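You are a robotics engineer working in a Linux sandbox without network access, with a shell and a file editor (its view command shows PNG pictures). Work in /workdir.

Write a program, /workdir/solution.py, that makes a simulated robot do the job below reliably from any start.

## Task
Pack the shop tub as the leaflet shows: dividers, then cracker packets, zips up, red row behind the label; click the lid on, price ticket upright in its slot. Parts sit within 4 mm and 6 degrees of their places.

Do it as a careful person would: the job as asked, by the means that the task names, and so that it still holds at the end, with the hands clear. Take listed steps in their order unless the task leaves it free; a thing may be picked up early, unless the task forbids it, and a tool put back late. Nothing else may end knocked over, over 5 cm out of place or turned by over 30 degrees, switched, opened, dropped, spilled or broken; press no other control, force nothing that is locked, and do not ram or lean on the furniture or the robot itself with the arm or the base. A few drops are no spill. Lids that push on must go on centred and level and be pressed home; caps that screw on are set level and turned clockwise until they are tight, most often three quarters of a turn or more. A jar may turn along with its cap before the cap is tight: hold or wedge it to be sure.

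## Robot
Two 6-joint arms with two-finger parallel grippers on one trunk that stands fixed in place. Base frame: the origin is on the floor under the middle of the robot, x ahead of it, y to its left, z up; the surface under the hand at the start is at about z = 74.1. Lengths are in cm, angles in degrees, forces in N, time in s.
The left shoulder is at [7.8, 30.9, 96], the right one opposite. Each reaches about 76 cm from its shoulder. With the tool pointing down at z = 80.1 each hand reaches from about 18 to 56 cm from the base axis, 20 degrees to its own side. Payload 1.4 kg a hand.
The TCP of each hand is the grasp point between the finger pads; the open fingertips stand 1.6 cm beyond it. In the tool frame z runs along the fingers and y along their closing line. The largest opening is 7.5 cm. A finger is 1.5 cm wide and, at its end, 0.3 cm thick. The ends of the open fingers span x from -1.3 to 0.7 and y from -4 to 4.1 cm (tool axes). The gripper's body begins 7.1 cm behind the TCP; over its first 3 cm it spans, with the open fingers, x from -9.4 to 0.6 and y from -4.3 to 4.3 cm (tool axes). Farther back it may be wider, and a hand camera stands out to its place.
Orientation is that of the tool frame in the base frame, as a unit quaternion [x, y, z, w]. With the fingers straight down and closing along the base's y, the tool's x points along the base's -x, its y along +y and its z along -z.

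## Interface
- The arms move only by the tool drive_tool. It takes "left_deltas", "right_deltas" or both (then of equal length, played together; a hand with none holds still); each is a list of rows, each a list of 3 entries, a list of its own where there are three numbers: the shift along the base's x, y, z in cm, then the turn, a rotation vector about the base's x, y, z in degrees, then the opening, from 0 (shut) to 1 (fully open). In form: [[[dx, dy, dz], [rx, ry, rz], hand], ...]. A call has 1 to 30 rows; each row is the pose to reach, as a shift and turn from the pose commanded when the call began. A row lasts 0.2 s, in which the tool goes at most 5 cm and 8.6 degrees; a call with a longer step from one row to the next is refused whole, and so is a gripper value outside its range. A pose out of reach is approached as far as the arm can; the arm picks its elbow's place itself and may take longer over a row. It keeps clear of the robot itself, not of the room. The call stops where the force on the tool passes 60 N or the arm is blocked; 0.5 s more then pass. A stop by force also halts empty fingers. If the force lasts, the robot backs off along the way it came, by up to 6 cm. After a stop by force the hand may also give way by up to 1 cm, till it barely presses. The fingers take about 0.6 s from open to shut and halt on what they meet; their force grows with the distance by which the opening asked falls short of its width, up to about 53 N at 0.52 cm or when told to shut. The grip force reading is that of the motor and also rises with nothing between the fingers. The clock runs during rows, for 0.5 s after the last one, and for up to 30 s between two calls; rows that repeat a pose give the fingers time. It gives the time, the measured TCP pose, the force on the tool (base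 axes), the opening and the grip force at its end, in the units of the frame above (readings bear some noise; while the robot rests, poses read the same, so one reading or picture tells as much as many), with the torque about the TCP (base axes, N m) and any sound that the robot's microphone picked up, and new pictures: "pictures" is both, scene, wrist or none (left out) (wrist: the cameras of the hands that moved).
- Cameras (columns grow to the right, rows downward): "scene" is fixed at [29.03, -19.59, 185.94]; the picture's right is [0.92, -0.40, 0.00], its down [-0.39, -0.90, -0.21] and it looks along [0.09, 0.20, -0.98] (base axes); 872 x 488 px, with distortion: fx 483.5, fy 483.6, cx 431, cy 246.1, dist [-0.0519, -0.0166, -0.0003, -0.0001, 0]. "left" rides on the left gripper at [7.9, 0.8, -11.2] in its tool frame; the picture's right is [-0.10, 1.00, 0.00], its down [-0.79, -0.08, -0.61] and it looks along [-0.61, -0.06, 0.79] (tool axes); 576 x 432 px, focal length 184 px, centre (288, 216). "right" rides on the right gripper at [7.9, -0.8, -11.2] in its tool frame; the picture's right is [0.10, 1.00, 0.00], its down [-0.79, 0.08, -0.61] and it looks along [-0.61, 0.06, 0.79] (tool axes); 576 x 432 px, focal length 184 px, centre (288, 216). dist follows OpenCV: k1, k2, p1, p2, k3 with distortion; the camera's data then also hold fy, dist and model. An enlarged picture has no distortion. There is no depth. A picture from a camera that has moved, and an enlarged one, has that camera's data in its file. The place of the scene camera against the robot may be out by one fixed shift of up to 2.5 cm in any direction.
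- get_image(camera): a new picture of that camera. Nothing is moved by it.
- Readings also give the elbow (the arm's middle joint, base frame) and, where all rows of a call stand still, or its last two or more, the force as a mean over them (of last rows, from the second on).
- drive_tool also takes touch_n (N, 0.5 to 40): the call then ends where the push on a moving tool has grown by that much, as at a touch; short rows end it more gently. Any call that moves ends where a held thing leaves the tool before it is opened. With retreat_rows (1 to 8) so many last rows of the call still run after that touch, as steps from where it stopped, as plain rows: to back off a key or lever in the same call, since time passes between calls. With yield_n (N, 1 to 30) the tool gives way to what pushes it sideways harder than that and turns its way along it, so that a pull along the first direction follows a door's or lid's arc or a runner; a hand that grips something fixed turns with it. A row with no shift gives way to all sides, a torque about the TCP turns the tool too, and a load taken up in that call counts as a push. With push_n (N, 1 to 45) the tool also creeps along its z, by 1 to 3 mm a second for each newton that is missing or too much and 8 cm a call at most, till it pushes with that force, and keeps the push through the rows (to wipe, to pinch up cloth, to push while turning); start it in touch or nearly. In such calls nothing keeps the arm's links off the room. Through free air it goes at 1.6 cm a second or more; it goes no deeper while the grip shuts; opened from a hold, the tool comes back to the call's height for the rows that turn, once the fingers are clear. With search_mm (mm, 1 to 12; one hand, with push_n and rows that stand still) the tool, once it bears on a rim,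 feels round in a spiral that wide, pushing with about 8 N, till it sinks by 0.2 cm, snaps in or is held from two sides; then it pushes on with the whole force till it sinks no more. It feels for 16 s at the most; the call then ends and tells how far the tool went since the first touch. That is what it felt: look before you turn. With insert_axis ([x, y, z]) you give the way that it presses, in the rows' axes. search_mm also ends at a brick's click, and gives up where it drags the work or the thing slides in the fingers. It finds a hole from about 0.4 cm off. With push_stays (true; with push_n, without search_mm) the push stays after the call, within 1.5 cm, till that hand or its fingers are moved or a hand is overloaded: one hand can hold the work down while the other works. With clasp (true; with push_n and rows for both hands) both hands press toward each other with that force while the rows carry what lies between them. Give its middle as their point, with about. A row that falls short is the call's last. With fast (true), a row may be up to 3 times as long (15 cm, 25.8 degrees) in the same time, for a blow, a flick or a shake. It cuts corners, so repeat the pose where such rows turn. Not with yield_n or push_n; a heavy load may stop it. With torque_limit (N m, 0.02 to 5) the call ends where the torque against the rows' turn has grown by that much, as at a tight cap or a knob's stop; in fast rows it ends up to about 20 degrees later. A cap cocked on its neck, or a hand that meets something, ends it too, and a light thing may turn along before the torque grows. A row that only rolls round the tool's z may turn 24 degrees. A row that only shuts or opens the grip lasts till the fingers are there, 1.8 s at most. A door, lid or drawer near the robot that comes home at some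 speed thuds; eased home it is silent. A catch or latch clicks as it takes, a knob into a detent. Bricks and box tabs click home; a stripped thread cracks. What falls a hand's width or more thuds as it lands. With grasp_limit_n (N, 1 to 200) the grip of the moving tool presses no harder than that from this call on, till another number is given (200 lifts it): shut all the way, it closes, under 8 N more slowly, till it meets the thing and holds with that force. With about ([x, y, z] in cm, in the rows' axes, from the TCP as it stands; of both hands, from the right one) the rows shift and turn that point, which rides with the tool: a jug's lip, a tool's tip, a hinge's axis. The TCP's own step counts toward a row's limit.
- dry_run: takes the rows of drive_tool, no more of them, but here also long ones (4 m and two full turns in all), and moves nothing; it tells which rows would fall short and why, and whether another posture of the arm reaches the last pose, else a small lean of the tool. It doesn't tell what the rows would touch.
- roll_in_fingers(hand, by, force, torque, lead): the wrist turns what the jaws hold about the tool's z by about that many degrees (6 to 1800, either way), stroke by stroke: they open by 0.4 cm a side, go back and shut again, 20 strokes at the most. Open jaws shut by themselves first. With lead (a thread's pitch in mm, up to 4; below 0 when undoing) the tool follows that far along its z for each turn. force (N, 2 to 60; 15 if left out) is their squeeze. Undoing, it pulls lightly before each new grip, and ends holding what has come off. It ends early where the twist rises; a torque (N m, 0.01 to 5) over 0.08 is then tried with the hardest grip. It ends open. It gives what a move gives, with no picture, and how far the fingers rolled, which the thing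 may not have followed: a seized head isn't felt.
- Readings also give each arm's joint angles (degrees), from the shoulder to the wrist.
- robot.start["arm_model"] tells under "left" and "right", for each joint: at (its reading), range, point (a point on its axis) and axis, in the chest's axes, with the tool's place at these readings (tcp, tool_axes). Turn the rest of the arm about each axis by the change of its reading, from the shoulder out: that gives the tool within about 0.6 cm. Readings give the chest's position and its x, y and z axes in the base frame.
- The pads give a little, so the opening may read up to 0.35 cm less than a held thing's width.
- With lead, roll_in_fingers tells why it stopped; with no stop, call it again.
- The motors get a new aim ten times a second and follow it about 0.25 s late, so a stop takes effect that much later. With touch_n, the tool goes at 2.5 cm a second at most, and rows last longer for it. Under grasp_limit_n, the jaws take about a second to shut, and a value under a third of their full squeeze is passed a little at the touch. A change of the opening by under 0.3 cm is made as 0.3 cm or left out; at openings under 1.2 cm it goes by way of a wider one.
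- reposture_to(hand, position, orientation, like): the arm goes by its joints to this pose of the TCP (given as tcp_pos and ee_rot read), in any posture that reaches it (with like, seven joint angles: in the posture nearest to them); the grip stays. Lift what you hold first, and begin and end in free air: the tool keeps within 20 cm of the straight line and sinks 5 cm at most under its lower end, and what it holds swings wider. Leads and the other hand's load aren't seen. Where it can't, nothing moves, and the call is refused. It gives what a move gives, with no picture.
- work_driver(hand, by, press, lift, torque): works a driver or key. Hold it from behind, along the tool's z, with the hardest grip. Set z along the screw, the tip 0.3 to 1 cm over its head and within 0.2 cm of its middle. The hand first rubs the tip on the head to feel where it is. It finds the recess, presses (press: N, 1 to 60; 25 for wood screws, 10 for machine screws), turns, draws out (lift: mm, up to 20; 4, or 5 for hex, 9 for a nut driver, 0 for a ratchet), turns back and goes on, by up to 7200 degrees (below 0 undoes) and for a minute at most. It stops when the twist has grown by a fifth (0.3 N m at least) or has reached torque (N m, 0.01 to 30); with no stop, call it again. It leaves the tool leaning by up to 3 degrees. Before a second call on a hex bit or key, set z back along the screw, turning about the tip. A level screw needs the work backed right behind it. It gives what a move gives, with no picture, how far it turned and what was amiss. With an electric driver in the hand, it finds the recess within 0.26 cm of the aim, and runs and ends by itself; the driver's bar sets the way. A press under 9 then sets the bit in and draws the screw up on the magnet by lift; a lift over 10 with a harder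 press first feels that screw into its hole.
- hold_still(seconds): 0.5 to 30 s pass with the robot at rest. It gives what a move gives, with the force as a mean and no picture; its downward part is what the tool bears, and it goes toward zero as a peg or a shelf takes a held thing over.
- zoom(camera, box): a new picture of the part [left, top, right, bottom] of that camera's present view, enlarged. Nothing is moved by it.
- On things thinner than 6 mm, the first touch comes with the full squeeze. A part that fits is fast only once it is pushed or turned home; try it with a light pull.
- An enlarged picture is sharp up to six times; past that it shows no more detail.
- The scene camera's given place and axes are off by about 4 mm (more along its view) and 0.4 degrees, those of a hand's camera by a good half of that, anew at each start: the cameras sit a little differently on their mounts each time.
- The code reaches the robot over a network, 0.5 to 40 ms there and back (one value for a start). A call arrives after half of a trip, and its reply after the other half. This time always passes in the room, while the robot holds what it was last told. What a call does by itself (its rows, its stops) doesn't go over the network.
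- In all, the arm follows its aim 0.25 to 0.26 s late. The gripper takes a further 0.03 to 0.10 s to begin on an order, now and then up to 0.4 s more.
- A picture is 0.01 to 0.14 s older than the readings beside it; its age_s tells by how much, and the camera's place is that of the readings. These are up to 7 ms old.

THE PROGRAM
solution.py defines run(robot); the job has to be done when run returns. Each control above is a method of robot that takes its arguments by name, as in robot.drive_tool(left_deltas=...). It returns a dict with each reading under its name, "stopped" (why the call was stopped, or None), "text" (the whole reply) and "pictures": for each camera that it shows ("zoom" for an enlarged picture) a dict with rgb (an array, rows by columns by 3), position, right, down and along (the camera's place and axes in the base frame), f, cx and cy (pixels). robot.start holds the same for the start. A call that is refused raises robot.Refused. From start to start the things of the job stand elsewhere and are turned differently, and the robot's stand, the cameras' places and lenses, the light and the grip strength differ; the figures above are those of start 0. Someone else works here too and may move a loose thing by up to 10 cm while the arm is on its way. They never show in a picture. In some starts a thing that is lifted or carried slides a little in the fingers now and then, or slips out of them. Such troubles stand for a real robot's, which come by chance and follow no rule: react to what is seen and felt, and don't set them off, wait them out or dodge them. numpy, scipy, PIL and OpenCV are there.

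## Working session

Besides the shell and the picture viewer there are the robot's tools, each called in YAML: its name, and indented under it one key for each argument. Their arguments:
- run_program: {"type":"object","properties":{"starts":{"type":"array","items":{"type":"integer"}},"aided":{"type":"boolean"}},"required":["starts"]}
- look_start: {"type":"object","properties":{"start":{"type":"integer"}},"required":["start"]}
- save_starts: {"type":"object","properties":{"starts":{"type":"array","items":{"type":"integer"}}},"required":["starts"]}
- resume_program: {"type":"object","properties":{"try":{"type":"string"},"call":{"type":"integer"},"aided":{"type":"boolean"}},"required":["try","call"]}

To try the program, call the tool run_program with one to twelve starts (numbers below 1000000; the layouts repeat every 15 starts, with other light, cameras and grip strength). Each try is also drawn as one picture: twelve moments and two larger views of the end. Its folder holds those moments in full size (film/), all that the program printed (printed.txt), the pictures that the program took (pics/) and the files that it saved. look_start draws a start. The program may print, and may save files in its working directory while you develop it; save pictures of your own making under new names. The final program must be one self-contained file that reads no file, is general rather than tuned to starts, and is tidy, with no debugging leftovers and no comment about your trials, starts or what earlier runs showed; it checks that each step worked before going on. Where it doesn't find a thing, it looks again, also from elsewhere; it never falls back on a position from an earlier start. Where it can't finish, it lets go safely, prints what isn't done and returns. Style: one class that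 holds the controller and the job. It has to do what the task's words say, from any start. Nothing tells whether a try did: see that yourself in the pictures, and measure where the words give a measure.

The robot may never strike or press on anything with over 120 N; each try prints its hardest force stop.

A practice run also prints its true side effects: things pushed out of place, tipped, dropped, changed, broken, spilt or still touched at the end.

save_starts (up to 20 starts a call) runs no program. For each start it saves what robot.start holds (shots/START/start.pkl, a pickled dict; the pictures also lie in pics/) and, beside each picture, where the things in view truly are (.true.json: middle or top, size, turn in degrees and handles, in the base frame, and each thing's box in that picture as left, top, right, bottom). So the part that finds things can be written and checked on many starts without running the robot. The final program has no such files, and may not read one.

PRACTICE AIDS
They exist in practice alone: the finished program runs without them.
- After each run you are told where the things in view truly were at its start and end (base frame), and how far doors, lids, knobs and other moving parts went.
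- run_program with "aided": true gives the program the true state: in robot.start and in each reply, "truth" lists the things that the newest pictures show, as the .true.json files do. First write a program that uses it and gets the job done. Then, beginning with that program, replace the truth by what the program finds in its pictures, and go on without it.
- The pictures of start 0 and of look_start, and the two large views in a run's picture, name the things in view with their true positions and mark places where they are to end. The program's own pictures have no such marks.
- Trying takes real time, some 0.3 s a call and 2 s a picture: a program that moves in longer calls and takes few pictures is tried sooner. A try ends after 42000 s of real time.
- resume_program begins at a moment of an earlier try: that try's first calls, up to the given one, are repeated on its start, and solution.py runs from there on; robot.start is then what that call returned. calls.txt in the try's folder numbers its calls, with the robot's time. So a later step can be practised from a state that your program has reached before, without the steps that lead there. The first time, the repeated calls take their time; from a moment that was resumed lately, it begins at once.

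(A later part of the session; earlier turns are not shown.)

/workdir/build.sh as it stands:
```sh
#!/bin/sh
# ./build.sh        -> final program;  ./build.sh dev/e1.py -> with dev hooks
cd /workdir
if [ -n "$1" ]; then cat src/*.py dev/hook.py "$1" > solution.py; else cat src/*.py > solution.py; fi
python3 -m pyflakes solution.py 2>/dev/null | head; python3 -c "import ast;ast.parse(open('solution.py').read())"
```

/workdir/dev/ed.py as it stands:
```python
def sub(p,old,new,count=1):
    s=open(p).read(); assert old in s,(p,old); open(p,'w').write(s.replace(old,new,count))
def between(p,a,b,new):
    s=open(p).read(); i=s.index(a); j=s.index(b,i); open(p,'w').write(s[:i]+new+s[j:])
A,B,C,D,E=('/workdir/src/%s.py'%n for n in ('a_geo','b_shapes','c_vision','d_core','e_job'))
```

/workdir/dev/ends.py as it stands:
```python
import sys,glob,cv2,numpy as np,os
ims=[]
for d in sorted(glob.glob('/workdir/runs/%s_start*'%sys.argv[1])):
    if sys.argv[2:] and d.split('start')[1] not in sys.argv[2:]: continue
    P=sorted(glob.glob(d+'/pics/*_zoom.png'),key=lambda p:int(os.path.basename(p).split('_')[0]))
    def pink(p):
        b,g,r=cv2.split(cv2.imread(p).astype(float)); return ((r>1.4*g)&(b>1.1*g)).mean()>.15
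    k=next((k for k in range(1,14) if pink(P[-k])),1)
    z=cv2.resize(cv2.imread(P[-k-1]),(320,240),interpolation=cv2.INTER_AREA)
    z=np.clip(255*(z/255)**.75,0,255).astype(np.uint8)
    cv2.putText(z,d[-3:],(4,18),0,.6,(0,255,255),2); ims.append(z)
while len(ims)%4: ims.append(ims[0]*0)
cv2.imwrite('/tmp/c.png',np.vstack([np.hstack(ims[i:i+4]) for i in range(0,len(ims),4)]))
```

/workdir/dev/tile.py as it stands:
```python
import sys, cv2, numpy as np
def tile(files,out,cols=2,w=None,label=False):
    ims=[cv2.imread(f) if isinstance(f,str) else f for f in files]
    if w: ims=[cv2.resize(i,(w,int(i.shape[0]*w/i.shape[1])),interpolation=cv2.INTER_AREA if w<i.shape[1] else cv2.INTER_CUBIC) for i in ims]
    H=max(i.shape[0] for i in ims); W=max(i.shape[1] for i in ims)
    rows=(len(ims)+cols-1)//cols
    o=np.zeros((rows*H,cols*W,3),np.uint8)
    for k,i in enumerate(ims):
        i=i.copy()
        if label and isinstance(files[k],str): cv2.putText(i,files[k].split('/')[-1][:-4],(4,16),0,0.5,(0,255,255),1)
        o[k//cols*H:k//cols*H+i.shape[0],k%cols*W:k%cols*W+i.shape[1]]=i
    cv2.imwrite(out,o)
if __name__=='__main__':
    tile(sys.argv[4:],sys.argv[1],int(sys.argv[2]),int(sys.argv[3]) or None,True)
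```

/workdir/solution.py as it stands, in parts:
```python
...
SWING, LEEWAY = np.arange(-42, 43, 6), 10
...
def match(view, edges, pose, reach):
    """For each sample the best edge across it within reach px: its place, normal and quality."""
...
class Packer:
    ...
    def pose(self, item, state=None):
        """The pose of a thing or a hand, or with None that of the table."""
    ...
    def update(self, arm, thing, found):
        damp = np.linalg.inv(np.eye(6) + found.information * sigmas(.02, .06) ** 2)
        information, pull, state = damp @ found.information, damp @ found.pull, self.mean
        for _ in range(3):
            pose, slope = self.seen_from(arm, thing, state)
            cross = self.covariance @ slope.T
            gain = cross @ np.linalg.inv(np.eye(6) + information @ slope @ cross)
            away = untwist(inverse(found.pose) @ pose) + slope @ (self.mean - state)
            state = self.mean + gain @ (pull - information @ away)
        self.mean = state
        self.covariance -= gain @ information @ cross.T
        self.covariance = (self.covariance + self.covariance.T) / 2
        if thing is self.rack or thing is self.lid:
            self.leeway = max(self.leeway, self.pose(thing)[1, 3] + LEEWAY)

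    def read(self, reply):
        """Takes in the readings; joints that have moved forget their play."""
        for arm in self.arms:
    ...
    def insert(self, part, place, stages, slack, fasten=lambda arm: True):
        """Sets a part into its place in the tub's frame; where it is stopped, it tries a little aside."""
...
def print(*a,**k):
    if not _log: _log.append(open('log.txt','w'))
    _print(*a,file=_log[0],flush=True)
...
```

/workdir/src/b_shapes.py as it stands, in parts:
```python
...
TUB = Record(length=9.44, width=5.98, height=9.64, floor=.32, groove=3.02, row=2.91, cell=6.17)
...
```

```bash
cd /workdir && python3 - <<'E'
import sys; sys.path.insert(0,'dev')
from ed import *
sub(D,'''            self.leeway = max(self.leeway, self.pose(thing)[1, 3] + LEEWAY)
''','''            self.leeway = max(self.leeway, self.pose(thing)[1, 3] + LEEWAY)
        elif thing is self.tray:  # it gets harder to make out as it empties, the more so in dim light
            thing.enough = np.clip(.75 * found.score, .32, .42)
''')
E
./build.sh && python3 dev/lint.py; cp solution.py final_164.py; diff final_162.py solution.py; awk 'length>120' solution.py | wc -l; rm -rf runs/141_* runs/162_start23[2-9]/pics; du -sh /workdir
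```

```text
once ['run', '__init__']
row unused {'self'}
vantage unused {'self'}
bearing unused {'self'}
height unused {'self'}
laid_flat unused {'self'}
top_holds unused {'self'}
side_holds unused {'self'}
by_top unused {'self'}
undefined {'wait', 'trouble', 'exact', 'pace'}
2103 lines
748a749,750
>         elif thing is self.tray:  # it gets harder to make out as it empties, the more so in dim light
>             thing.enough = np.clip(.75 * found.score, .32, .42)
1259a1262
>         confirmed = False
1269,1271c1272,1278
<             stayed = np.linalg.norm(self.pose(arm)[:3, 3] - hover[:3, 3]) < 1.5
<             if np.linalg.norm(moved) < 1 and stayed and self.reaches(arm, self.pose(stand) @ grasp):
<                 return grasp
---
>             if np.linalg.norm(moved) < 1 and self.reaches(arm, self.pose(stand) @ grasp):
>                 if np.linalg.norm(self.pose(arm)[:3, 3] - hover[:3, 3]) < 1.5:
>                     return grasp
>                 if confirmed:  # it cannot be made out from the hover, but was twice seen in place from elsewhere
>                     self.travel(arm, self.above(arm, self.pose(stand) @ grasp, rise), opening)
>                     return grasp
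>                 confirmed = True
0
4.0G	/workdir
```

run_program:
  starts: [240,241,242,243,244,245,246,247,248,249]

```text
start 240: the program ran to its end; ended at 868 s after 554 calls; force stops 0; side effects: none; picture: runs/164_start240/film.png
truly, at the start (base frame, cm): shop tub middle [52.2, 3.5, 78.8], turned -78.0 degrees; red cracker packet middle [49.8, -26.6, 78.8], turned -62.0 degrees; red cracker packet middle [55.0, -16.4, 78.8], turned -62.0 degrees; red cracker packet middle [48.8, -34.6, 78.8], turned -62.0 degrees; orange cracker packet middle [42.7, -22.9, 78.8], turned -62.0 degrees; orange cracker packet middle [61.1, -28.1, 78.8], turned -62.0 degrees; orange cracker packet middle [53.9, -24.4, 78.8], turned -62.0 degrees; green cracker packet middle [50.9, -18.6, 78.8], turned -62.0 degrees; green cracker packet middle [45.7, -28.7, 78.8], turned -62.0 degrees; green cracker packet middle [57.0, -30.3, 78.8], turned -62.0 degrees; white cracker packet middle [58.0, -22.3, 78.8], turned -62.0 degrees; white cracker packet middle [46.8, -20.8, 78.8], turned -62.0 degrees; white cracker packet middle [52.9, -32.4, 78.8], turned -62.0 degrees; short divider middle [42.7, 33.9, 77.2], turned -127.0 degrees; short divider middle [44.6, 32.5, 77.2], turned -127.0 degrees; long divider middle [46.5, 31.0, 77.2], turned -127.0 degrees
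truly, at the end (base frame, cm): shop tub middle [38.6, -1.0, 78.8], turned -89.0 degrees; red cracker packet middle [34.5, -1.1, 78.6], turned -89.0 degrees; red cracker packet middle [34.4, 4.6, 78.6], turned -89.0 degrees; red cracker packet middle [34.5, -7.1, 78.6], turned 91.0 degrees; orange cracker packet middle [37.3, -7.0, 78.6], turned -89.0 degrees; orange cracker packet middle [37.0, 4.6, 78.6], turned 91.0 degrees; orange cracker packet middle [37.2, -1.1, 78.6], turned -89.0 degrees; green cracker packet middle [40.2, -1.1, 78.6], turned -89.0 degrees; green cracker packet middle [40.2, -7.1, 78.6], turned -89.0 degrees; green cracker packet middle [40.0, 4.8, 78.6], turned 91.0 degrees; white cracker packet middle [42.7, 4.9, 78.6], turned 91.0 degrees; white cracker packet middle [42.9, -6.9, 78.6], turned -89.0 degrees; short divider middle [38.6, -3.9, 77.0], turned -179.0 degrees; short divider middle [38.5, 2.0, 77.0], turned -179.0 degrees; long divider middle [41.4, -0.9, 77.0], turned 91.0 degrees; long divider middle [38.6, -0.9, 77.0], turned 91.0 degrees
The tub is packed, its lid is on and the ticket stands in its slot.

start 241: the program ran to its end; ended at 868 s after 560 calls; force stops 0; side effects: none; picture: runs/164_start241/film.png
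truly, at the start (base frame, cm): shop tub middle [57.2, 0.9, 78.8], turned -120.0 degrees; red cracker packet middle [51.0, -24.9, 78.8], turned -131.0 degrees; red cracker packet middle [62.4, -26.0, 78.8], turned -131.0 degrees; red cracker packet middle [43.1, -26.9, 78.8], turned -131.0 degrees; orange cracker packet middle [51.8, -16.8, 78.8], turned -131.0 degrees; orange cracker packet middle [53.7, -36.0, 78.8], turned -131.0 degrees; orange cracker packet middle [54.5, -28.0, 78.8], turned -131.0 degrees; green cracker packet middle [58.9, -22.9, 78.8], turned -131.0 degrees; green cracker packet middle [47.5, -21.9, 78.8], turned -131.0 degrees; green cracker packet middle [50.2, -33.0, 78.8], turned -131.0 degrees; white cracker packet middle [58.1, -31.0, 78.8], turned -131.0 degrees; white cracker packet middle [55.3, -19.9, 78.8], turned -131.0 degrees; white cracker packet middle [46.7, -29.9, 78.8], turned -131.0 degrees; short divider middle [49.8, 27.1, 77.3], turned -83.0 degrees; short divider middle [52.3, 27.4, 77.3], turned -83.0 degrees; long divider middle [54.7, 27.7, 77.3], turned -83.0 degrees
truly, at the end (base frame, cm): shop tub middle [38.9, -2.2, 78.8], turned -91.0 degrees; red cracker packet middle [34.7, -2.3, 78.6], turned -91.0 degrees; red cracker packet middle [34.9, 3.8, 78.6], turned -91.0 degrees; red cracker packet middle [34.5, -8.1, 78.6], turned -91.0 degrees; orange cracker packet middle [37.4, -8.2, 78.6], turned -91.0 degrees; orange cracker packet middle [37.4, 3.7, 78.6], turned -91.0 degrees; orange cracker packet middle [37.5, -2.2, 78.6], turned -91.0 degrees; green cracker packet middle [40.4, -2.3, 78.6], turned -90.0 degrees; green cracker packet middle [40.2, -8.1, 78.6], turned -90.0 degrees; green cracker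 packet middle [40.4, 3.6, 78.6], turned -91.0 degrees; white cracker packet middle [43.3, 3.6, 78.6], turned -91.0 degrees; white cracker packet middle [43.1, -8.2, 78.6], turned -91.0 degrees; white cracker packet middle [43.3, -2.3, 78.6], turned -91.0 degrees; short divider middle [38.8, -5.2, 77.1], turned -1.0 degrees; short divider middle [38.9, 0.8, 77.1], turned -1.0 degrees; long divider middle [41.6, -2.3, 77.1], turned -91.0 degrees
The tub is packed, its lid is on and the ticket stands in its slot.

start 242: the program ran to its end; ended at 1172 s after 705 calls; force stops 0; side effects: none; picture: runs/164_start242/film.png
truly, at the start (base frame, cm): shop tub middle [53.9, -7.1, 79.5], turned -110.0 degrees; red cracker packet middle [47.9, -34.3, 79.5], turned -65.0 degrees; red cracker packet middle [53.6, -24.0, 79.5], turned -65.0 degrees; red cracker packet middle [46.5, -42.4, 79.5], turned -65.0 degrees; orange cracker packet middle [40.7, -30.2, 79.5], turned -65.0 degrees; orange cracker packet middle [59.4, -36.3, 79.5], turned -65.0 degrees; orange cracker packet middle [52.2, -32.2, 79.5], turned -65.0 degrees; green cracker packet middle [49.3, -26.1, 79.5], turned -65.0 degrees; green cracker packet middle [43.6, -36.3, 79.5], turned -65.0 degrees; green cracker packet middle [55.1, -38.3, 79.5], turned -65.0 degrees; white cracker packet middle [56.5, -30.2, 79.5], turned -65.0 degrees; white cracker packet middle [45.0, -28.1, 79.5], turned -65.0 degrees; white cracker packet middle [50.8, -40.4, 79.5], turned -65.0 degrees; short divider middle [48.8, 22.9, 78.0], turned -97.0 degrees; short divider middle [51.2, 22.6, 78.0], turned -97.0 degrees; long divider middle [53.7, 22.3, 78.0], turned -97.0 degrees
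truly, at the end (base frame, cm): shop tub middle [37.4, -1.7, 79.5], turned -91.0 degrees; red cracker packet middle [33.1, -1.7, 79.4], turned 89.0 degrees; red cracker packet middle [33.4, 4.3, 79.4], turned -91.0 degrees; red cracker packet middle [33.1, -7.9, 79.4], turned 89.0 degrees; orange cracker packet middle [36.0, -7.8, 79.4], turned 90.0 degrees; green cracker packet middle [38.8, -1.7, 79.4], turned -90.0 degrees; green cracker packet middle [38.7, -8.0, 79.4], turned 90.0 degrees; white cracker packet middle [41.8, 4.2, 79.4], turned 90.0 degrees; white cracker packet middle [41.7, -8.0, 79.4], turned -91.0 degrees; short divider middle [37.4, -4.8, 77.8], turned -1.0 degrees; short divider middle [37.4, 1.3, 77.8], turned -1.0 degrees; long divider middle [40.3, -1.8, 77.8], turned -91.0 degrees; long divider middle [37.4, -1.7, 77.8], turned -91.0 degrees; long divider middle [34.6, -1.7, 77.8], turned -91.0 degrees; price ticket middle [37.4, -1.6, 87.8], turned -90.0 degrees; shop tub lid middle [37.4, -1.7, 85.1], turned -90.0 degrees
The tub is packed, its lid is on and the ticket stands in its slot.

start 243: the program ran to its end; ended at 946 s after 599 calls; force stops 0; side effects: none; picture: runs/164_start243/film.png
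truly, at the start (base frame, cm): shop tub middle [57.9, 5.0, 78.4], turned -95.0 degrees; red cracker packet middle [50.2, -17.9, 78.4], turned -96.0 degrees; red cracker packet middle [60.8, -12.0, 78.4], turned -96.0 degrees; red cracker packet middle [44.5, -24.4, 78.4], turned -96.0 degrees; orange cracker packet middle [46.0, -10.4, 78.4], turned -96.0 degrees; orange cracker packet middle [59.3, -26.0, 78.4], turned -96.0 degrees; orange cracker packet middle [55.1, -18.5, 78.4], turned -96.0 degrees; green cracker packet middle [55.9, -11.5, 78.4], turned -96.0 degrees; green cracker packet middle [45.3, -17.4, 78.4], turned -96.0 degrees; green cracker packet middle [54.4, -25.5, 78.4], turned -96.0 degrees; white cracker packet middle [60.1, -19.0, 78.4], turned -96.0 degrees; white cracker packet middle [51.0, -10.9, 78.4], turned -96.0 degrees; white cracker packet middle [49.5, -24.9, 78.4], turned -96.0 degrees; short divider middle [45.9, 32.4, 76.8], turned -118.0 degrees; short divider middle [48.2, 31.2, 76.8], turned -118.0 degrees; long divider middle [50.4, 30.0, 76.8], turned -118.0 degrees
truly, at the end (base frame, cm): shop tub middle [33.9, -1.6, 78.4], turned -90.0 degrees; red cracker packet middle [29.4, -1.7, 78.2], turned -90.0 degrees; red cracker packet middle [29.5, 4.7, 78.2], turned -89.0 degrees; red cracker packet middle [29.4, -8.0, 78.2], turned -90.0 degrees; orange cracker packet middle [32.6, -8.0, 78.2], turned -90.0 degrees; green cracker packet middle [35.4, -7.9, 78.2], turned -90.0 degrees; green cracker packet middle [35.2, 4.4, 78.2], turned -90.0 degrees; white cracker packet middle [38.4, -8.1, 78.2], turned -90.0 degrees; white cracker packet middle [38.4, -1.6, 78.2], turned -89.0 degrees; short divider middle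 [33.9, -4.9, 76.6], turned -179.0 degrees; short divider middle [33.9, 1.5, 76.6], turned -180.0 degrees; long divider middle [36.8, -1.7, 76.6], turned -90.0 degrees; long divider middle [33.9, -1.7, 76.6], turned -90.0 degrees; long divider middle [30.9, -1.7, 76.6], turned -90.0 degrees; price ticket middle [33.9, -1.5, 86.9], turned 91.0 degrees; shop tub lid middle [33.9, -1.6, 84.2], turned -89.0 degrees
The tub is packed, its lid is on and the ticket stands in its slot.

start 244: the program ran to its end; ended at 976 s after 585 calls; force stops 0; side effects: none; picture: runs/164_start244/film.png
truly, at the start (base frame, cm): shop tub middle [53.6, -2.4, 78.6], turned -71.0 degrees; red cracker packet middle [53.7, -30.5, 78.6], turned -60.0 degrees; red cracker packet middle [58.5, -19.9, 78.6], turned -60.0 degrees; red cracker packet middle [53.0, -38.7, 78.6], turned -60.0 degrees; orange cracker packet middle [46.3, -27.1, 78.6], turned -60.0 degrees; orange cracker packet middle [65.3, -31.5, 78.6], turned -60.0 degrees; orange cracker packet middle [57.8, -28.1, 78.6], turned -60.0 degrees; green cracker packet middle [54.5, -22.3, 78.6], turned -60.0 degrees; green cracker packet middle [49.7, -32.9, 78.6], turned -60.0 degrees; green cracker packet middle [61.2, -33.9, 78.6], turned -60.0 degrees; white cracker packet middle [61.9, -25.7, 78.6], turned -60.0 degrees; white cracker packet middle [50.4, -24.7, 78.6], turned -60.0 degrees; white cracker packet middle [57.1, -36.3, 78.6], turned -60.0 degrees; short divider middle [42.9, 23.7, 77.1], turned -74.0 degrees; short divider middle [45.3, 24.4, 77.1], turned -74.0 degrees; long divider middle [47.7, 25.1, 77.1], turned -74.0 degrees
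truly, at the end (base frame, cm): shop tub middle [37.7, -1.2, 78.6], turned -89.0 degrees; red cracker packet middle [33.5, -1.3, 78.4], turned 91.0 degrees; red cracker packet middle [33.5, 4.7, 78.4], turned 91.0 degrees; red cracker packet middle [33.5, -7.4, 78.4], turned 91.0 degrees; orange cracker packet middle [36.3, -7.2, 78.4], turned -89.0 degrees; orange cracker packet middle [36.3, 4.6, 78.4], turned 91.0 degrees; orange cracker packet middle [36.2, -1.2, 78.4], turned 91.0 degrees; green cracker packet middle [39.2, -1.2, 78.4], turned -89.0 degrees; green cracker packet middle [39.2, -7.2, 78.4], turned 90.0 degrees; green cracker packet middle [39.0, 4.9, 78.4], turned 90.0 degrees; white cracker packet middle [42.1, -7.3, 78.4], turned -89.0 degrees; white cracker packet middle [41.9, -1.0, 78.4], turned 91.0 degrees; short divider middle [37.8, -4.2, 76.9], turned 1.0 degrees; short divider middle [37.8, 1.8, 76.9], turned 1.0 degrees; long divider middle [40.7, -1.2, 76.9], turned -89.0 degrees; long divider middle [37.8, -1.3, 76.9], turned -89.0 degrees
The tub is packed, its lid is on and the ticket stands in its slot.

start 245: the program ran to its end; ended at 983 s after 572 calls; force stops 0; side effects: none; picture: runs/164_start245/film.png
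truly, at the start (base frame, cm): shop tub middle [56.7, -12.3, 79.4], turned -128.0 degrees; red cracker packet middle [40.5, -39.0, 79.4], turned -72.0 degrees; red cracker packet middle [47.8, -29.2, 79.4], turned -72.0 degrees; red cracker packet middle [37.9, -47.2, 79.4], turned -72.0 degrees; orange cracker packet middle [33.6, -33.8, 79.4], turned -72.0 degrees; orange cracker packet middle [52.2, -42.7, 79.4], turned -72.0 degrees; orange cracker packet middle [45.3, -37.5, 79.4], turned -72.0 degrees; green cracker packet middle [43.1, -30.7, 79.4], turned -72.0 degrees; green cracker packet middle [35.8, -40.5, 79.4], turned -72.0 degrees; green cracker packet middle [47.4, -44.2, 79.4], turned -72.0 degrees; white cracker packet middle [50.0, -35.9, 79.4], turned -72.0 degrees; white cracker packet middle [38.4, -32.2, 79.4], turned -72.0 degrees; white cracker packet middle [42.7, -45.7, 79.4], turned -72.0 degrees; short divider middle [46.0, 25.1, 77.7], turned -128.0 degrees; short divider middle [48.1, 23.5, 77.7], turned -128.0 degrees; long divider middle [50.1, 21.9, 77.7], turned -128.0 degrees
truly, at the end (base frame, cm): shop tub middle [38.0, -0.5, 79.4], turned -90.0 degrees; red cracker packet middle [33.4, -0.6, 79.2], turned 90.0 degrees; red cracker packet middle [33.7, 6.0, 79.2], turned -90.0 degrees; red cracker packet middle [33.4, -6.9, 79.2], turned 90.0 degrees; orange cracker packet middle [36.4, -6.8, 79.2], turned -90.0 degrees; green cracker packet middle [39.5, -6.8, 79.2], turned 90.0 degrees; white cracker packet middle [42.5, -7.0, 79.2], turned -90.0 degrees; short divider middle [38.0, -3.7, 77.5], turned 180.0 degrees; short divider middle [38.0, 2.7, 77.5], turned 180.0 degrees; long divider middle [40.9, -0.6, 77.5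], turned 90.0 degrees; long divider middle [38.0, -0.5, 77.5], turned 90.0 degrees; long divider middle [35.1, -0.4, 77.5], turned -90.0 degrees; price ticket middle [38.0, -0.6, 87.9], turned 90.0 degrees; shop tub lid middle [38.0, -0.5, 85.2], turned -90.0 degrees; bag rack middle [42.9, -38.2, 76.2], turned -72.0 degrees; divider stand middle [49.2, 22.6, 75.3], turned -128.0 degrees
The tub is packed, its lid is on and the ticket stands in its slot.

start 246: the program ran to its end; ended at 1039 s after 615 calls; force stops 0; side effects: none; picture: runs/164_start246/film.png
truly, at the start (base frame, cm): shop tub middle [58.0, -6.0, 79.6], turned -117.0 degrees; red cracker packet middle [50.3, -31.1, 79.6], turned -129.0 degrees; red cracker packet middle [62.1, -31.9, 79.6], turned -129.0 degrees; red cracker packet middle [42.2, -33.4, 79.6], turned -129.0 degrees; orange cracker packet middle [50.9, -22.7, 79.6], turned -129.0 degrees; orange cracker packet middle [53.4, -42.5, 79.6], turned -129.0 degrees; orange cracker packet middle [54.0, -34.2, 79.6], turned -129.0 degrees; green cracker packet middle [58.4, -28.9, 79.6], turned -129.0 degrees; green cracker packet middle [46.5, -28.1, 79.6], turned -129.0 degrees; green cracker packet middle [49.7, -39.5, 79.6], turned -129.0 degrees; white cracker packet middle [57.8, -37.2, 79.6], turned -129.0 degrees; white cracker packet middle [54.6, -25.8, 79.6], turned -129.0 degrees; white cracker packet middle [45.9, -36.4, 79.6], turned -129.0 degrees; short divider middle [48.2, 20.0, 78.0], turned -78.0 degrees; short divider middle [50.7, 20.5, 78.0], turned -78.0 degrees; long divider middle [53.1, 21.0, 78.0], turned -78.0 degrees
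truly, at the end (base frame, cm): shop tub middle [37.7, -1.3, 79.6], turned -90.0 degrees; red cracker packet middle [33.3, -1.4, 79.4], turned -90.0 degrees; red cracker packet middle [33.5, 4.8, 79.4], turned -90.0 degrees; red cracker packet middle [33.4, -7.4, 79.4], turned -90.0 degrees; orange cracker packet middle [36.3, -7.5, 79.4], turned -90.0 degrees; orange cracker packet middle [36.3, 4.7, 79.4], turned -90.0 degrees; orange cracker packet middle [36.3, -1.4, 79.4], turned -90.0 degrees; green cracker packet middle [39.2, -1.4, 79.4], turned -90.0 degrees; green cracker packet middle [39.1, -7.4, 79.4], turned -90.0 degrees; green cracker packet middle [39.3, 4.7, 79.4], turned -90.0 degrees; white cracker packet middle [42.2, 4.7, 79.4], turned -90.0 degrees; white cracker packet middle [42.2, -7.7, 79.4], turned -90.0 degrees; white cracker packet middle [42.2, -1.5, 79.4], turned -91.0 degrees; short divider middle [37.7, -4.5, 77.8], turned 0.0 degrees; short divider middle [37.8, 1.7, 77.8], turned 0.0 degrees; long divider middle [40.6, -1.4, 77.8], turned -91.0 degrees
The tub is packed, its lid is on and the ticket stands in its slot.

start 247: the program ran to its end; ended at 920 s after 584 calls; force stops 0; side effects: none; picture: runs/164_start247/film.png
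truly, at the start (base frame, cm): shop tub middle [51.4, 5.0, 78.2], turned -84.0 degrees; red cracker packet middle [43.1, -22.9, 78.2], turned -105.0 degrees; red cracker packet middle [54.0, -18.8, 78.2], turned -105.0 degrees; red cracker packet middle [36.8, -28.1, 78.2], turned -105.0 degrees; orange cracker packet middle [40.3, -15.1, 78.2], turned -105.0 degrees; orange cracker packet middle [50.6, -31.8, 78.2], turned -105.0 degrees; orange cracker packet middle [47.7, -24.1, 78.2], turned -105.0 degrees; green cracker packet middle [49.5, -17.6, 78.2], turned -105.0 degrees; green cracker packet middle [38.6, -21.6, 78.2], turned -105.0 degrees; green cracker packet middle [46.0, -30.6, 78.2], turned -105.0 degrees; white cracker packet middle [52.3, -25.3, 78.2], turned -105.0 degrees; white cracker packet middle [44.9, -16.4, 78.2], turned -105.0 degrees; white cracker packet middle [41.4, -29.4, 78.2], turned -105.0 degrees; short divider middle [40.0, 38.5, 76.7], turned -85.0 degrees; short divider middle [42.5, 38.7, 76.7], turned -85.0 degrees; long divider middle [44.9, 39.0, 76.7], turned -85.0 degrees
truly, at the end (base frame, cm): shop tub middle [36.0, 0.3, 78.2], turned -89.0 degrees; red cracker packet middle [31.7, 0.2, 78.1], turned -89.0 degrees; red cracker packet middle [31.7, 6.2, 78.1], turned -89.0 degrees; red cracker packet middle [31.7, -5.8, 78.1], turned -89.0 degrees; orange cracker packet middle [34.6, -5.8, 78.1], turned -90.0 degrees; orange cracker packet middle [34.6, 6.2, 78.1], turned -89.0 degrees; orange cracker packet middle [34.6, 0.2, 78.1], turned -89.0 degrees; green cracker packet middle [37.3, 0.2, 78.1], turned -89.0 degrees; green cracker packet middle [37.5, -5.8, 78.1], turned -90.0 degrees; green cracker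 packet middle [37.4, 6.3, 78.1], turned -89.0 degrees; white cracker packet middle [40.2, 6.3, 78.1], turned -90.0 degrees; white cracker packet middle [40.3, -5.8, 78.1], turned -88.0 degrees; white cracker packet middle [40.3, 0.2, 78.1], turned -89.0 degrees; short divider middle [36.1, -2.7, 76.5], turned 1.0 degrees; short divider middle [36.0, 3.3, 76.5], turned 1.0 degrees; long divider middle [38.9, 0.4, 76.5], turned -90.0 degrees
The tub is packed, its lid is on and the ticket stands in its slot.

start 248: the program ran to its end; ended at 1224 s after 664 calls; force stops 0; side effects: none; picture: runs/164_start248/film.png
truly, at the start (base frame, cm): shop tub middle [53.6, -8.3, 78.6], turned -115.0 degrees; red cracker packet middle [47.3, -33.0, 78.6], turned -92.0 degrees; red cracker packet middle [57.4, -26.5, 78.6], turned -92.0 degrees; red cracker packet middle [42.2, -39.7, 78.6], turned -92.0 degrees; orange cracker packet middle [42.8, -25.9, 78.6], turned -92.0 degrees; orange cracker packet middle [56.8, -40.3, 78.6], turned -92.0 degrees; orange cracker packet middle [52.2, -33.2, 78.6], turned -92.0 degrees; green cracker packet middle [52.5, -26.3, 78.6], turned -92.0 degrees; green cracker packet middle [42.5, -32.8, 78.6], turned -92.0 degrees; green cracker packet middle [51.9, -40.1, 78.6], turned -92.0 degrees; white cracker packet middle [57.1, -33.4, 78.6], turned -92.0 degrees; white cracker packet middle [47.6, -26.1, 78.6], turned -92.0 degrees; white cracker packet middle [47.0, -39.9, 78.6], turned -92.0 degrees; short divider middle [55.2, 31.1, 77.0], turned -123.0 degrees; short divider middle [57.3, 29.7, 77.0], turned -123.0 degrees; long divider middle [59.4, 28.3, 77.0], turned -123.0 degrees
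truly, at the end (base frame, cm): shop tub middle [37.2, -1.1, 78.6], turned -90.0 degrees; red cracker packet middle [32.9, -1.4, 78.4], turned -89.0 degrees; red cracker packet middle [33.0, 5.0, 78.4], turned -90.0 degrees; red cracker packet middle [32.8, -7.5, 78.4], turned -90.0 degrees; orange cracker packet middle [36.0, -7.4, 78.4], turned -89.0 degrees; orange cracker packet middle [35.8, 5.1, 78.4], turned 91.0 degrees; orange cracker packet middle [35.9, -1.2, 78.4], turned 91.0 degrees; green cracker packet middle [38.9, -1.2, 78.4], turned -90.0 degrees; green cracker packet middle [38.8, -7.2, 78.4], turned -89.0 degrees; white cracker packet middle [41.7, 4.9, 78.4], turned 91.0 degrees; white cracker packet middle [41.8, -7.4, 78.4], turned -89.0 degrees; short divider middle [37.3, -4.3, 76.8], turned -180.0 degrees; short divider middle [37.2, 2.0, 76.8], turned -180.0 degrees; long divider middle [40.2, -1.1, 76.8], turned 90.0 degrees; long divider middle [37.2, -1.1, 76.8], turned 90.0 degrees; long divider middle [34.3, -1.1, 76.8], turned 90.0 degrees
The tub is packed, its lid is on and the ticket stands in its slot.

start 249: the program ran to its end; ended at 1088 s after 636 calls; force stops 0; side effects: none; picture: runs/164_start249/film.png
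truly, at the start (base frame, cm): shop tub middle [57.0, -10.2, 78.5], turned -76.0 degrees; red cracker packet middle [47.0, -38.2, 78.5], turned -68.0 degrees; red cracker packet middle [53.6, -28.0, 78.5], turned -68.0 degrees; red cracker packet middle [45.0, -46.7, 78.5], turned -68.0 degrees; orange cracker packet middle [39.7, -33.5, 78.5], turned -68.0 degrees; orange cracker packet middle [58.9, -41.1, 78.5], turned -68.0 degrees; orange cracker packet middle [51.6, -36.4, 78.5], turned -68.0 degrees; green cracker packet middle [49.0, -29.8, 78.5], turned -68.0 degrees; green cracker packet middle [42.4, -40.1, 78.5], turned -68.0 degrees; green cracker packet middle [54.2, -43.0, 78.5], turned -68.0 degrees; white cracker packet middle [56.2, -34.5, 78.5], turned -68.0 degrees; white cracker packet middle [44.3, -31.7, 78.5], turned -68.0 degrees; white cracker packet middle [49.6, -44.8, 78.5], turned -68.0 degrees; short divider middle [50.4, 17.6, 76.8], turned -126.0 degrees; short divider middle [52.5, 16.1, 76.8], turned -126.0 degrees; long divider middle [54.6, 14.6, 76.8], turned -126.0 degrees
truly, at the end (base frame, cm): shop tub middle [36.3, -1.4, 78.5], turned -90.0 degrees; red cracker packet middle [31.8, -1.4, 78.3], turned 91.0 degrees; red cracker packet middle [31.8, 4.9, 78.3], turned -89.0 degrees; red cracker packet middle [31.9, -7.7, 78.3], turned 91.0 degrees; orange cracker packet middle [34.9, -7.8, 78.3], turned 91.0 degrees; orange cracker packet middle [34.8, 4.9, 78.3], turned 91.0 degrees; orange cracker packet middle [34.8, -1.5, 78.3], turned 90.0 degrees; green cracker packet middle [37.9, -1.4, 78.3], turned -89.0 degrees; green cracker packet middle [38.0, -7.7, 78.3], turned 91.0 degrees; green cracker packet middle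 [37.7, 4.9, 78.3], turned 91.0 degrees; white cracker packet middle [40.8, 5.0, 78.3], turned 91.0 degrees; white cracker packet middle [41.1, -7.6, 78.3], turned -89.0 degrees; short divider middle [36.4, -4.5, 76.6], turned 0.0 degrees; short divider middle [36.3, 1.8, 76.6], turned 0.0 degrees; long divider middle [39.3, -1.3, 76.6], turned -90.0 degrees; long divider middle [36.3, -1.4, 76.6], turned 90.0 degrees
The tub is packed, its lid is on and the ticket stands in its slot.
```

```bash
cd /workdir && cmp final_164.py solution.py && cmp runs/164_start240/solution.py solution.py && echo same && python3 dev/ends.py 164 && python3 - <<'E'
import re,glob,cv2,sys
sys.path.insert(0,'dev')
from tile import tile
ims=[]
for d in sorted(glob.glob('runs/164_*')):
    L=[l.split() for l in open(d+'/calls.txt') if re.match(r'\d',l)]
    t=[float(l[1]) for l in L]
    print(d,len(L),t[-1],'long gaps',[(int(L[i][0]),round(t[i]),round(t[i]-t[i-1],1)) for i in range(1,len(L)) if t[i]-t[i-1]>15],'dry',sum(l[3]=='dry_run' for l in L))
    im=cv2.imread(d+'/film.png')[600:,:640].copy(); cv2.putText(im,d[-3:],(5,45),0,1,(0,255,255),2); ims.append(im)
tile(ims,'/tmp/d.png',3)
E
grep -nE "open\(|pickle|truth|imwrite|imread|import " solution.py; grep -c "^class " solution.py; grep -n "^class " solution.py
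```

```text
same
runs/164_start240 554 868.4 long gaps [] dry 0
runs/164_start241 560 868.4 long gaps [] dry 0
runs/164_start242 705 1171.8 long gaps [] dry 0
runs/164_start243 599 946.4 long gaps [] dry 0
runs/164_start244 585 976.0 long gaps [] dry 0
runs/164_start245 572 983.4 long gaps [] dry 0
runs/164_start246 615 1039.3 long gaps [] dry 0
runs/164_start247 584 919.8 long gaps [] dry 0
runs/164_start248 664 1224.0 long gaps [(327, 636, 34.1), (348, 708, 34.1)] dry 1
runs/164_start249 636 1088.0 long gaps [] dry 0
7:from contextlib import suppress
8:from functools import partial
9:from itertools import product
10:from types import SimpleNamespace as Record
12:import cv2
13:import numpy as np
14:from scipy.ndimage import gaussian_filter, gaussian_filter1d, map_coordinates
15:from scipy.spatial import ConvexHull
16:from scipy.spatial.distance import cdist
17:from scipy.spatial.transform import Rotation
4
627:class Packer:
2089:class Setback(Exception):
2093:class OutOfReach(Setback):
2097:class Slipped(Setback):
```

View /tmp/c.png

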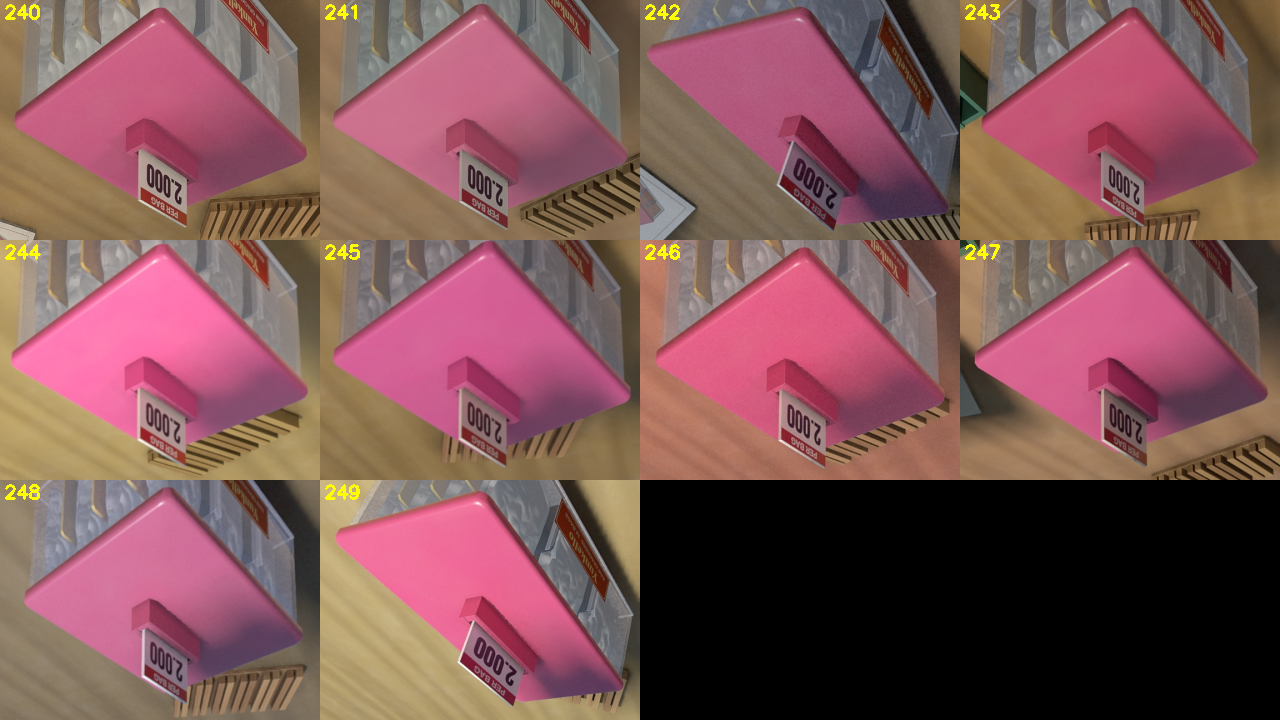

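View /tmp/d.png

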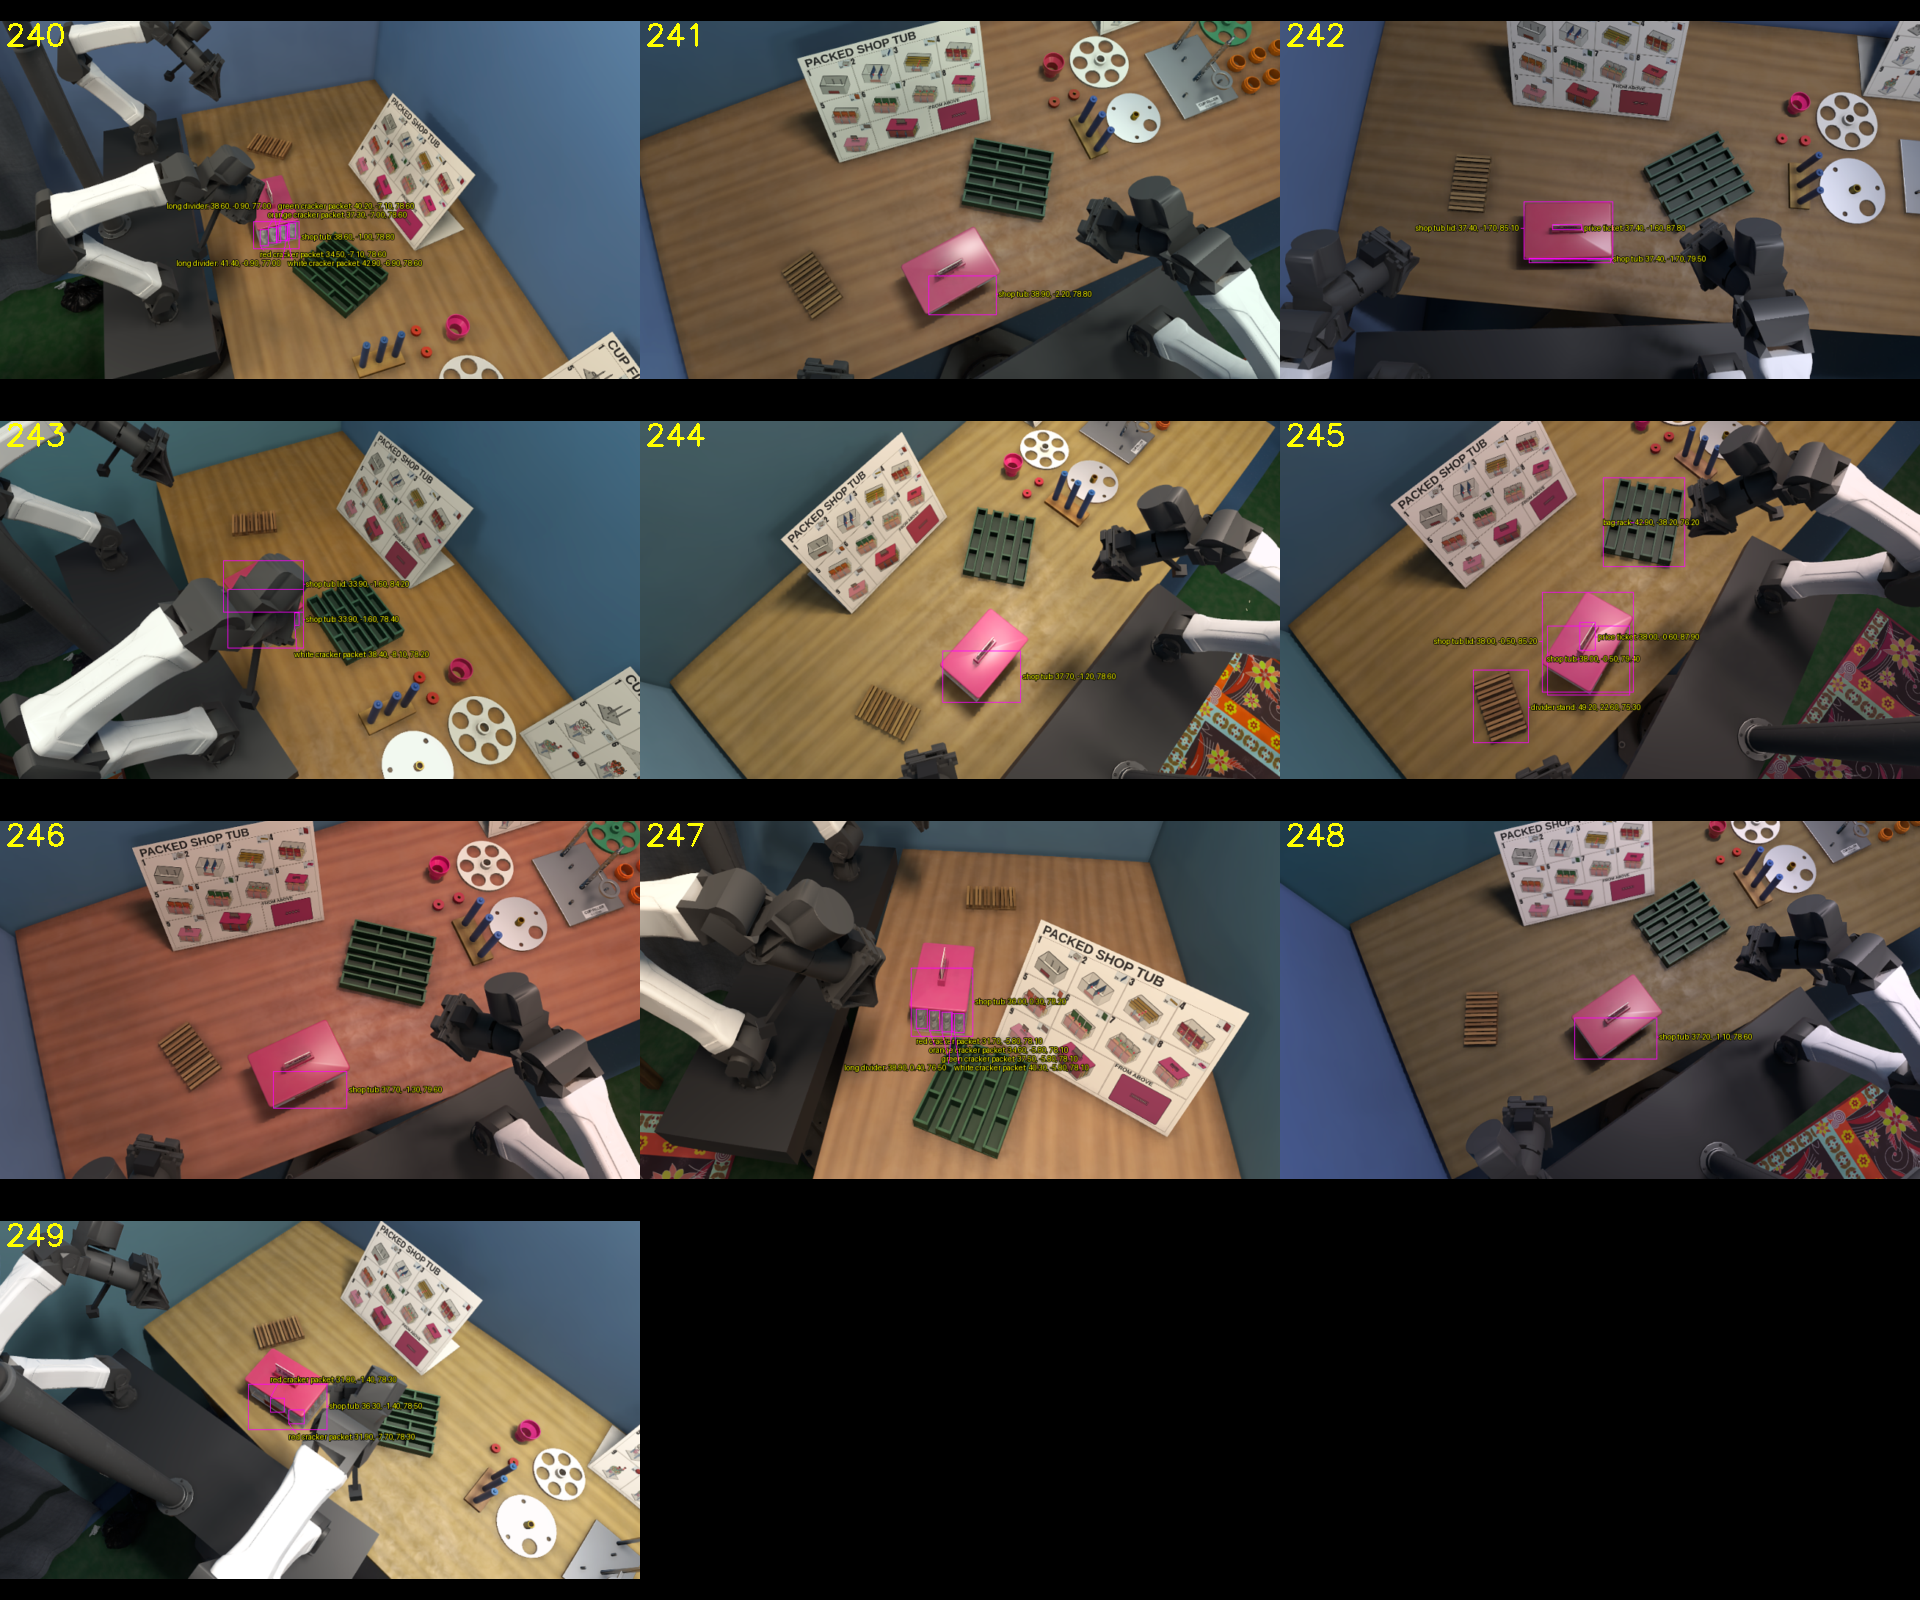

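```bash
cd /workdir && cat > /tmp/m.py <<'E'
import numpy as np,sys
sys.path.insert(0,'/workdir'); from solution import TUB
D={240:((38.6,-1.0,-89),"r34.5,-1.1 r34.4,4.6 r34.5,-7.1 o37.3,-7.0 o37.0,4.6 o37.2,-1.1 g40.2,-1.1 g40.2,-7.1 g40.0,4.8 w42.7,4.9 w42.9,-6.9"),
241:((38.9,-2.2,-91),"r34.7,-2.3 r34.9,3.8 r34.5,-8.1 o37.4,-8.2 o37.4,3.7 o37.5,-2.2 g40.4,-2.3 g40.2,-8.1 g40.4,3.6 w43.3,3.6 w43.1,-8.2 w43.3,-2.3"),
242:((37.4,-1.7,-91),"r33.1,-1.7 r33.4,4.3 r33.1,-7.9 o36.0,-7.8 g38.8,-1.7 g38.7,-8.0 w41.8,4.2 w41.7,-8.0"),
243:((33.9,-1.6,-90),"r29.4,-1.7 r29.5,4.7 r29.4,-8.0 o32.6,-8.0 g35.4,-7.9 g35.2,4.4 w38.4,-8.1 w38.4,-1.6"),
244:((37.7,-1.2,-89),"r33.5,-1.3 r33.5,4.7 r33.5,-7.4 o36.3,-7.2 o36.3,4.6 o36.2,-1.2 g39.2,-1.2 g39.2,-7.2 g39.0,4.9 w42.1,-7.3 w41.9,-1.0"),
245:((38.0,-.5,-90),"r33.4,-0.6 r33.7,6.0 r33.4,-6.9 o36.4,-6.8 g39.5,-6.8 w42.5,-7.0"),
246:((37.7,-1.3,-90),"r33.3,-1.4 r33.5,4.8 r33.4,-7.4 o36.3,-7.5 o36.3,4.7 o36.3,-1.4 g39.2,-1.4 g39.1,-7.4 g39.3,4.7 w42.2,4.7 w42.2,-7.7 w42.2,-1.5"),
247:((36.0,.3,-89),"r31.7,0.2 r31.7,6.2 r31.7,-5.8 o34.6,-5.8 o34.6,6.2 o34.6,0.2 g37.3,0.2 g37.5,-5.8 g37.4,6.3 w40.2,6.3 w40.3,-5.8 w40.3,0.2"),
248:((37.2,-1.1,-90),"r32.9,-1.4 r33.0,5.0 r32.8,-7.5 o36.0,-7.4 o35.8,5.1 o35.9,-1.2 g38.9,-1.2 g38.8,-7.2 w41.7,4.9 w41.8,-7.4"),
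249:((36.3,-1.4,-90),"r31.8,-1.4 r31.8,4.9 r31.9,-7.7 o34.9,-7.8 o34.8,4.9 o34.8,-1.5 g37.9,-1.4 g38.0,-7.7 g37.7,4.9 w40.8,5.0 w41.1,-7.6")}
for s,((x,y,a),t) in D.items():
    a=np.radians(a); R=np.array([[np.cos(a),np.sin(a)],[-np.sin(a),np.cos(a)]])
    P=np.array([R@(np.array(eval(w[1:]))-(x,y)) for w in t.split()])
    G=np.array([(round(p[0]/6)*TUB.cell,('rogw'.index(w[0])-1.5)*TUB.row) for p,w in zip(P,t.split())])
    k=(P*G).sum()/(G*G).sum(); print(s,len(P),'worst mm %.1f'%(10*np.linalg.norm(P-k*G,axis=1).max()))
E
python3 /tmp/m.py; rm -rf __pycache__; P=runs/162_start230; P=runs/164_start248/pics; n=$(awk '$1<=348 && $4=="zoom"' runs/164_start248/calls.txt | wc -l); F=$(ls $P/*_zoom.png | sed -n "$((n-14))p;$((n-10))p;$((n-6))p;$((n-2))p;$((n+1))p;$((n+3))p"); python3 dev/tile.py /tmp/c.png 3 500 $F
```

```text
240 11 worst mm 2.9
241 12 worst mm 2.1
242 8 worst mm 2.7
243 8 worst mm 3.6
244 11 worst mm 2.2
245 6 worst mm 2.5
246 12 worst mm 3.0
247 12 worst mm 1.8
248 10 worst mm 3.1
249 11 worst mm 3.4
```

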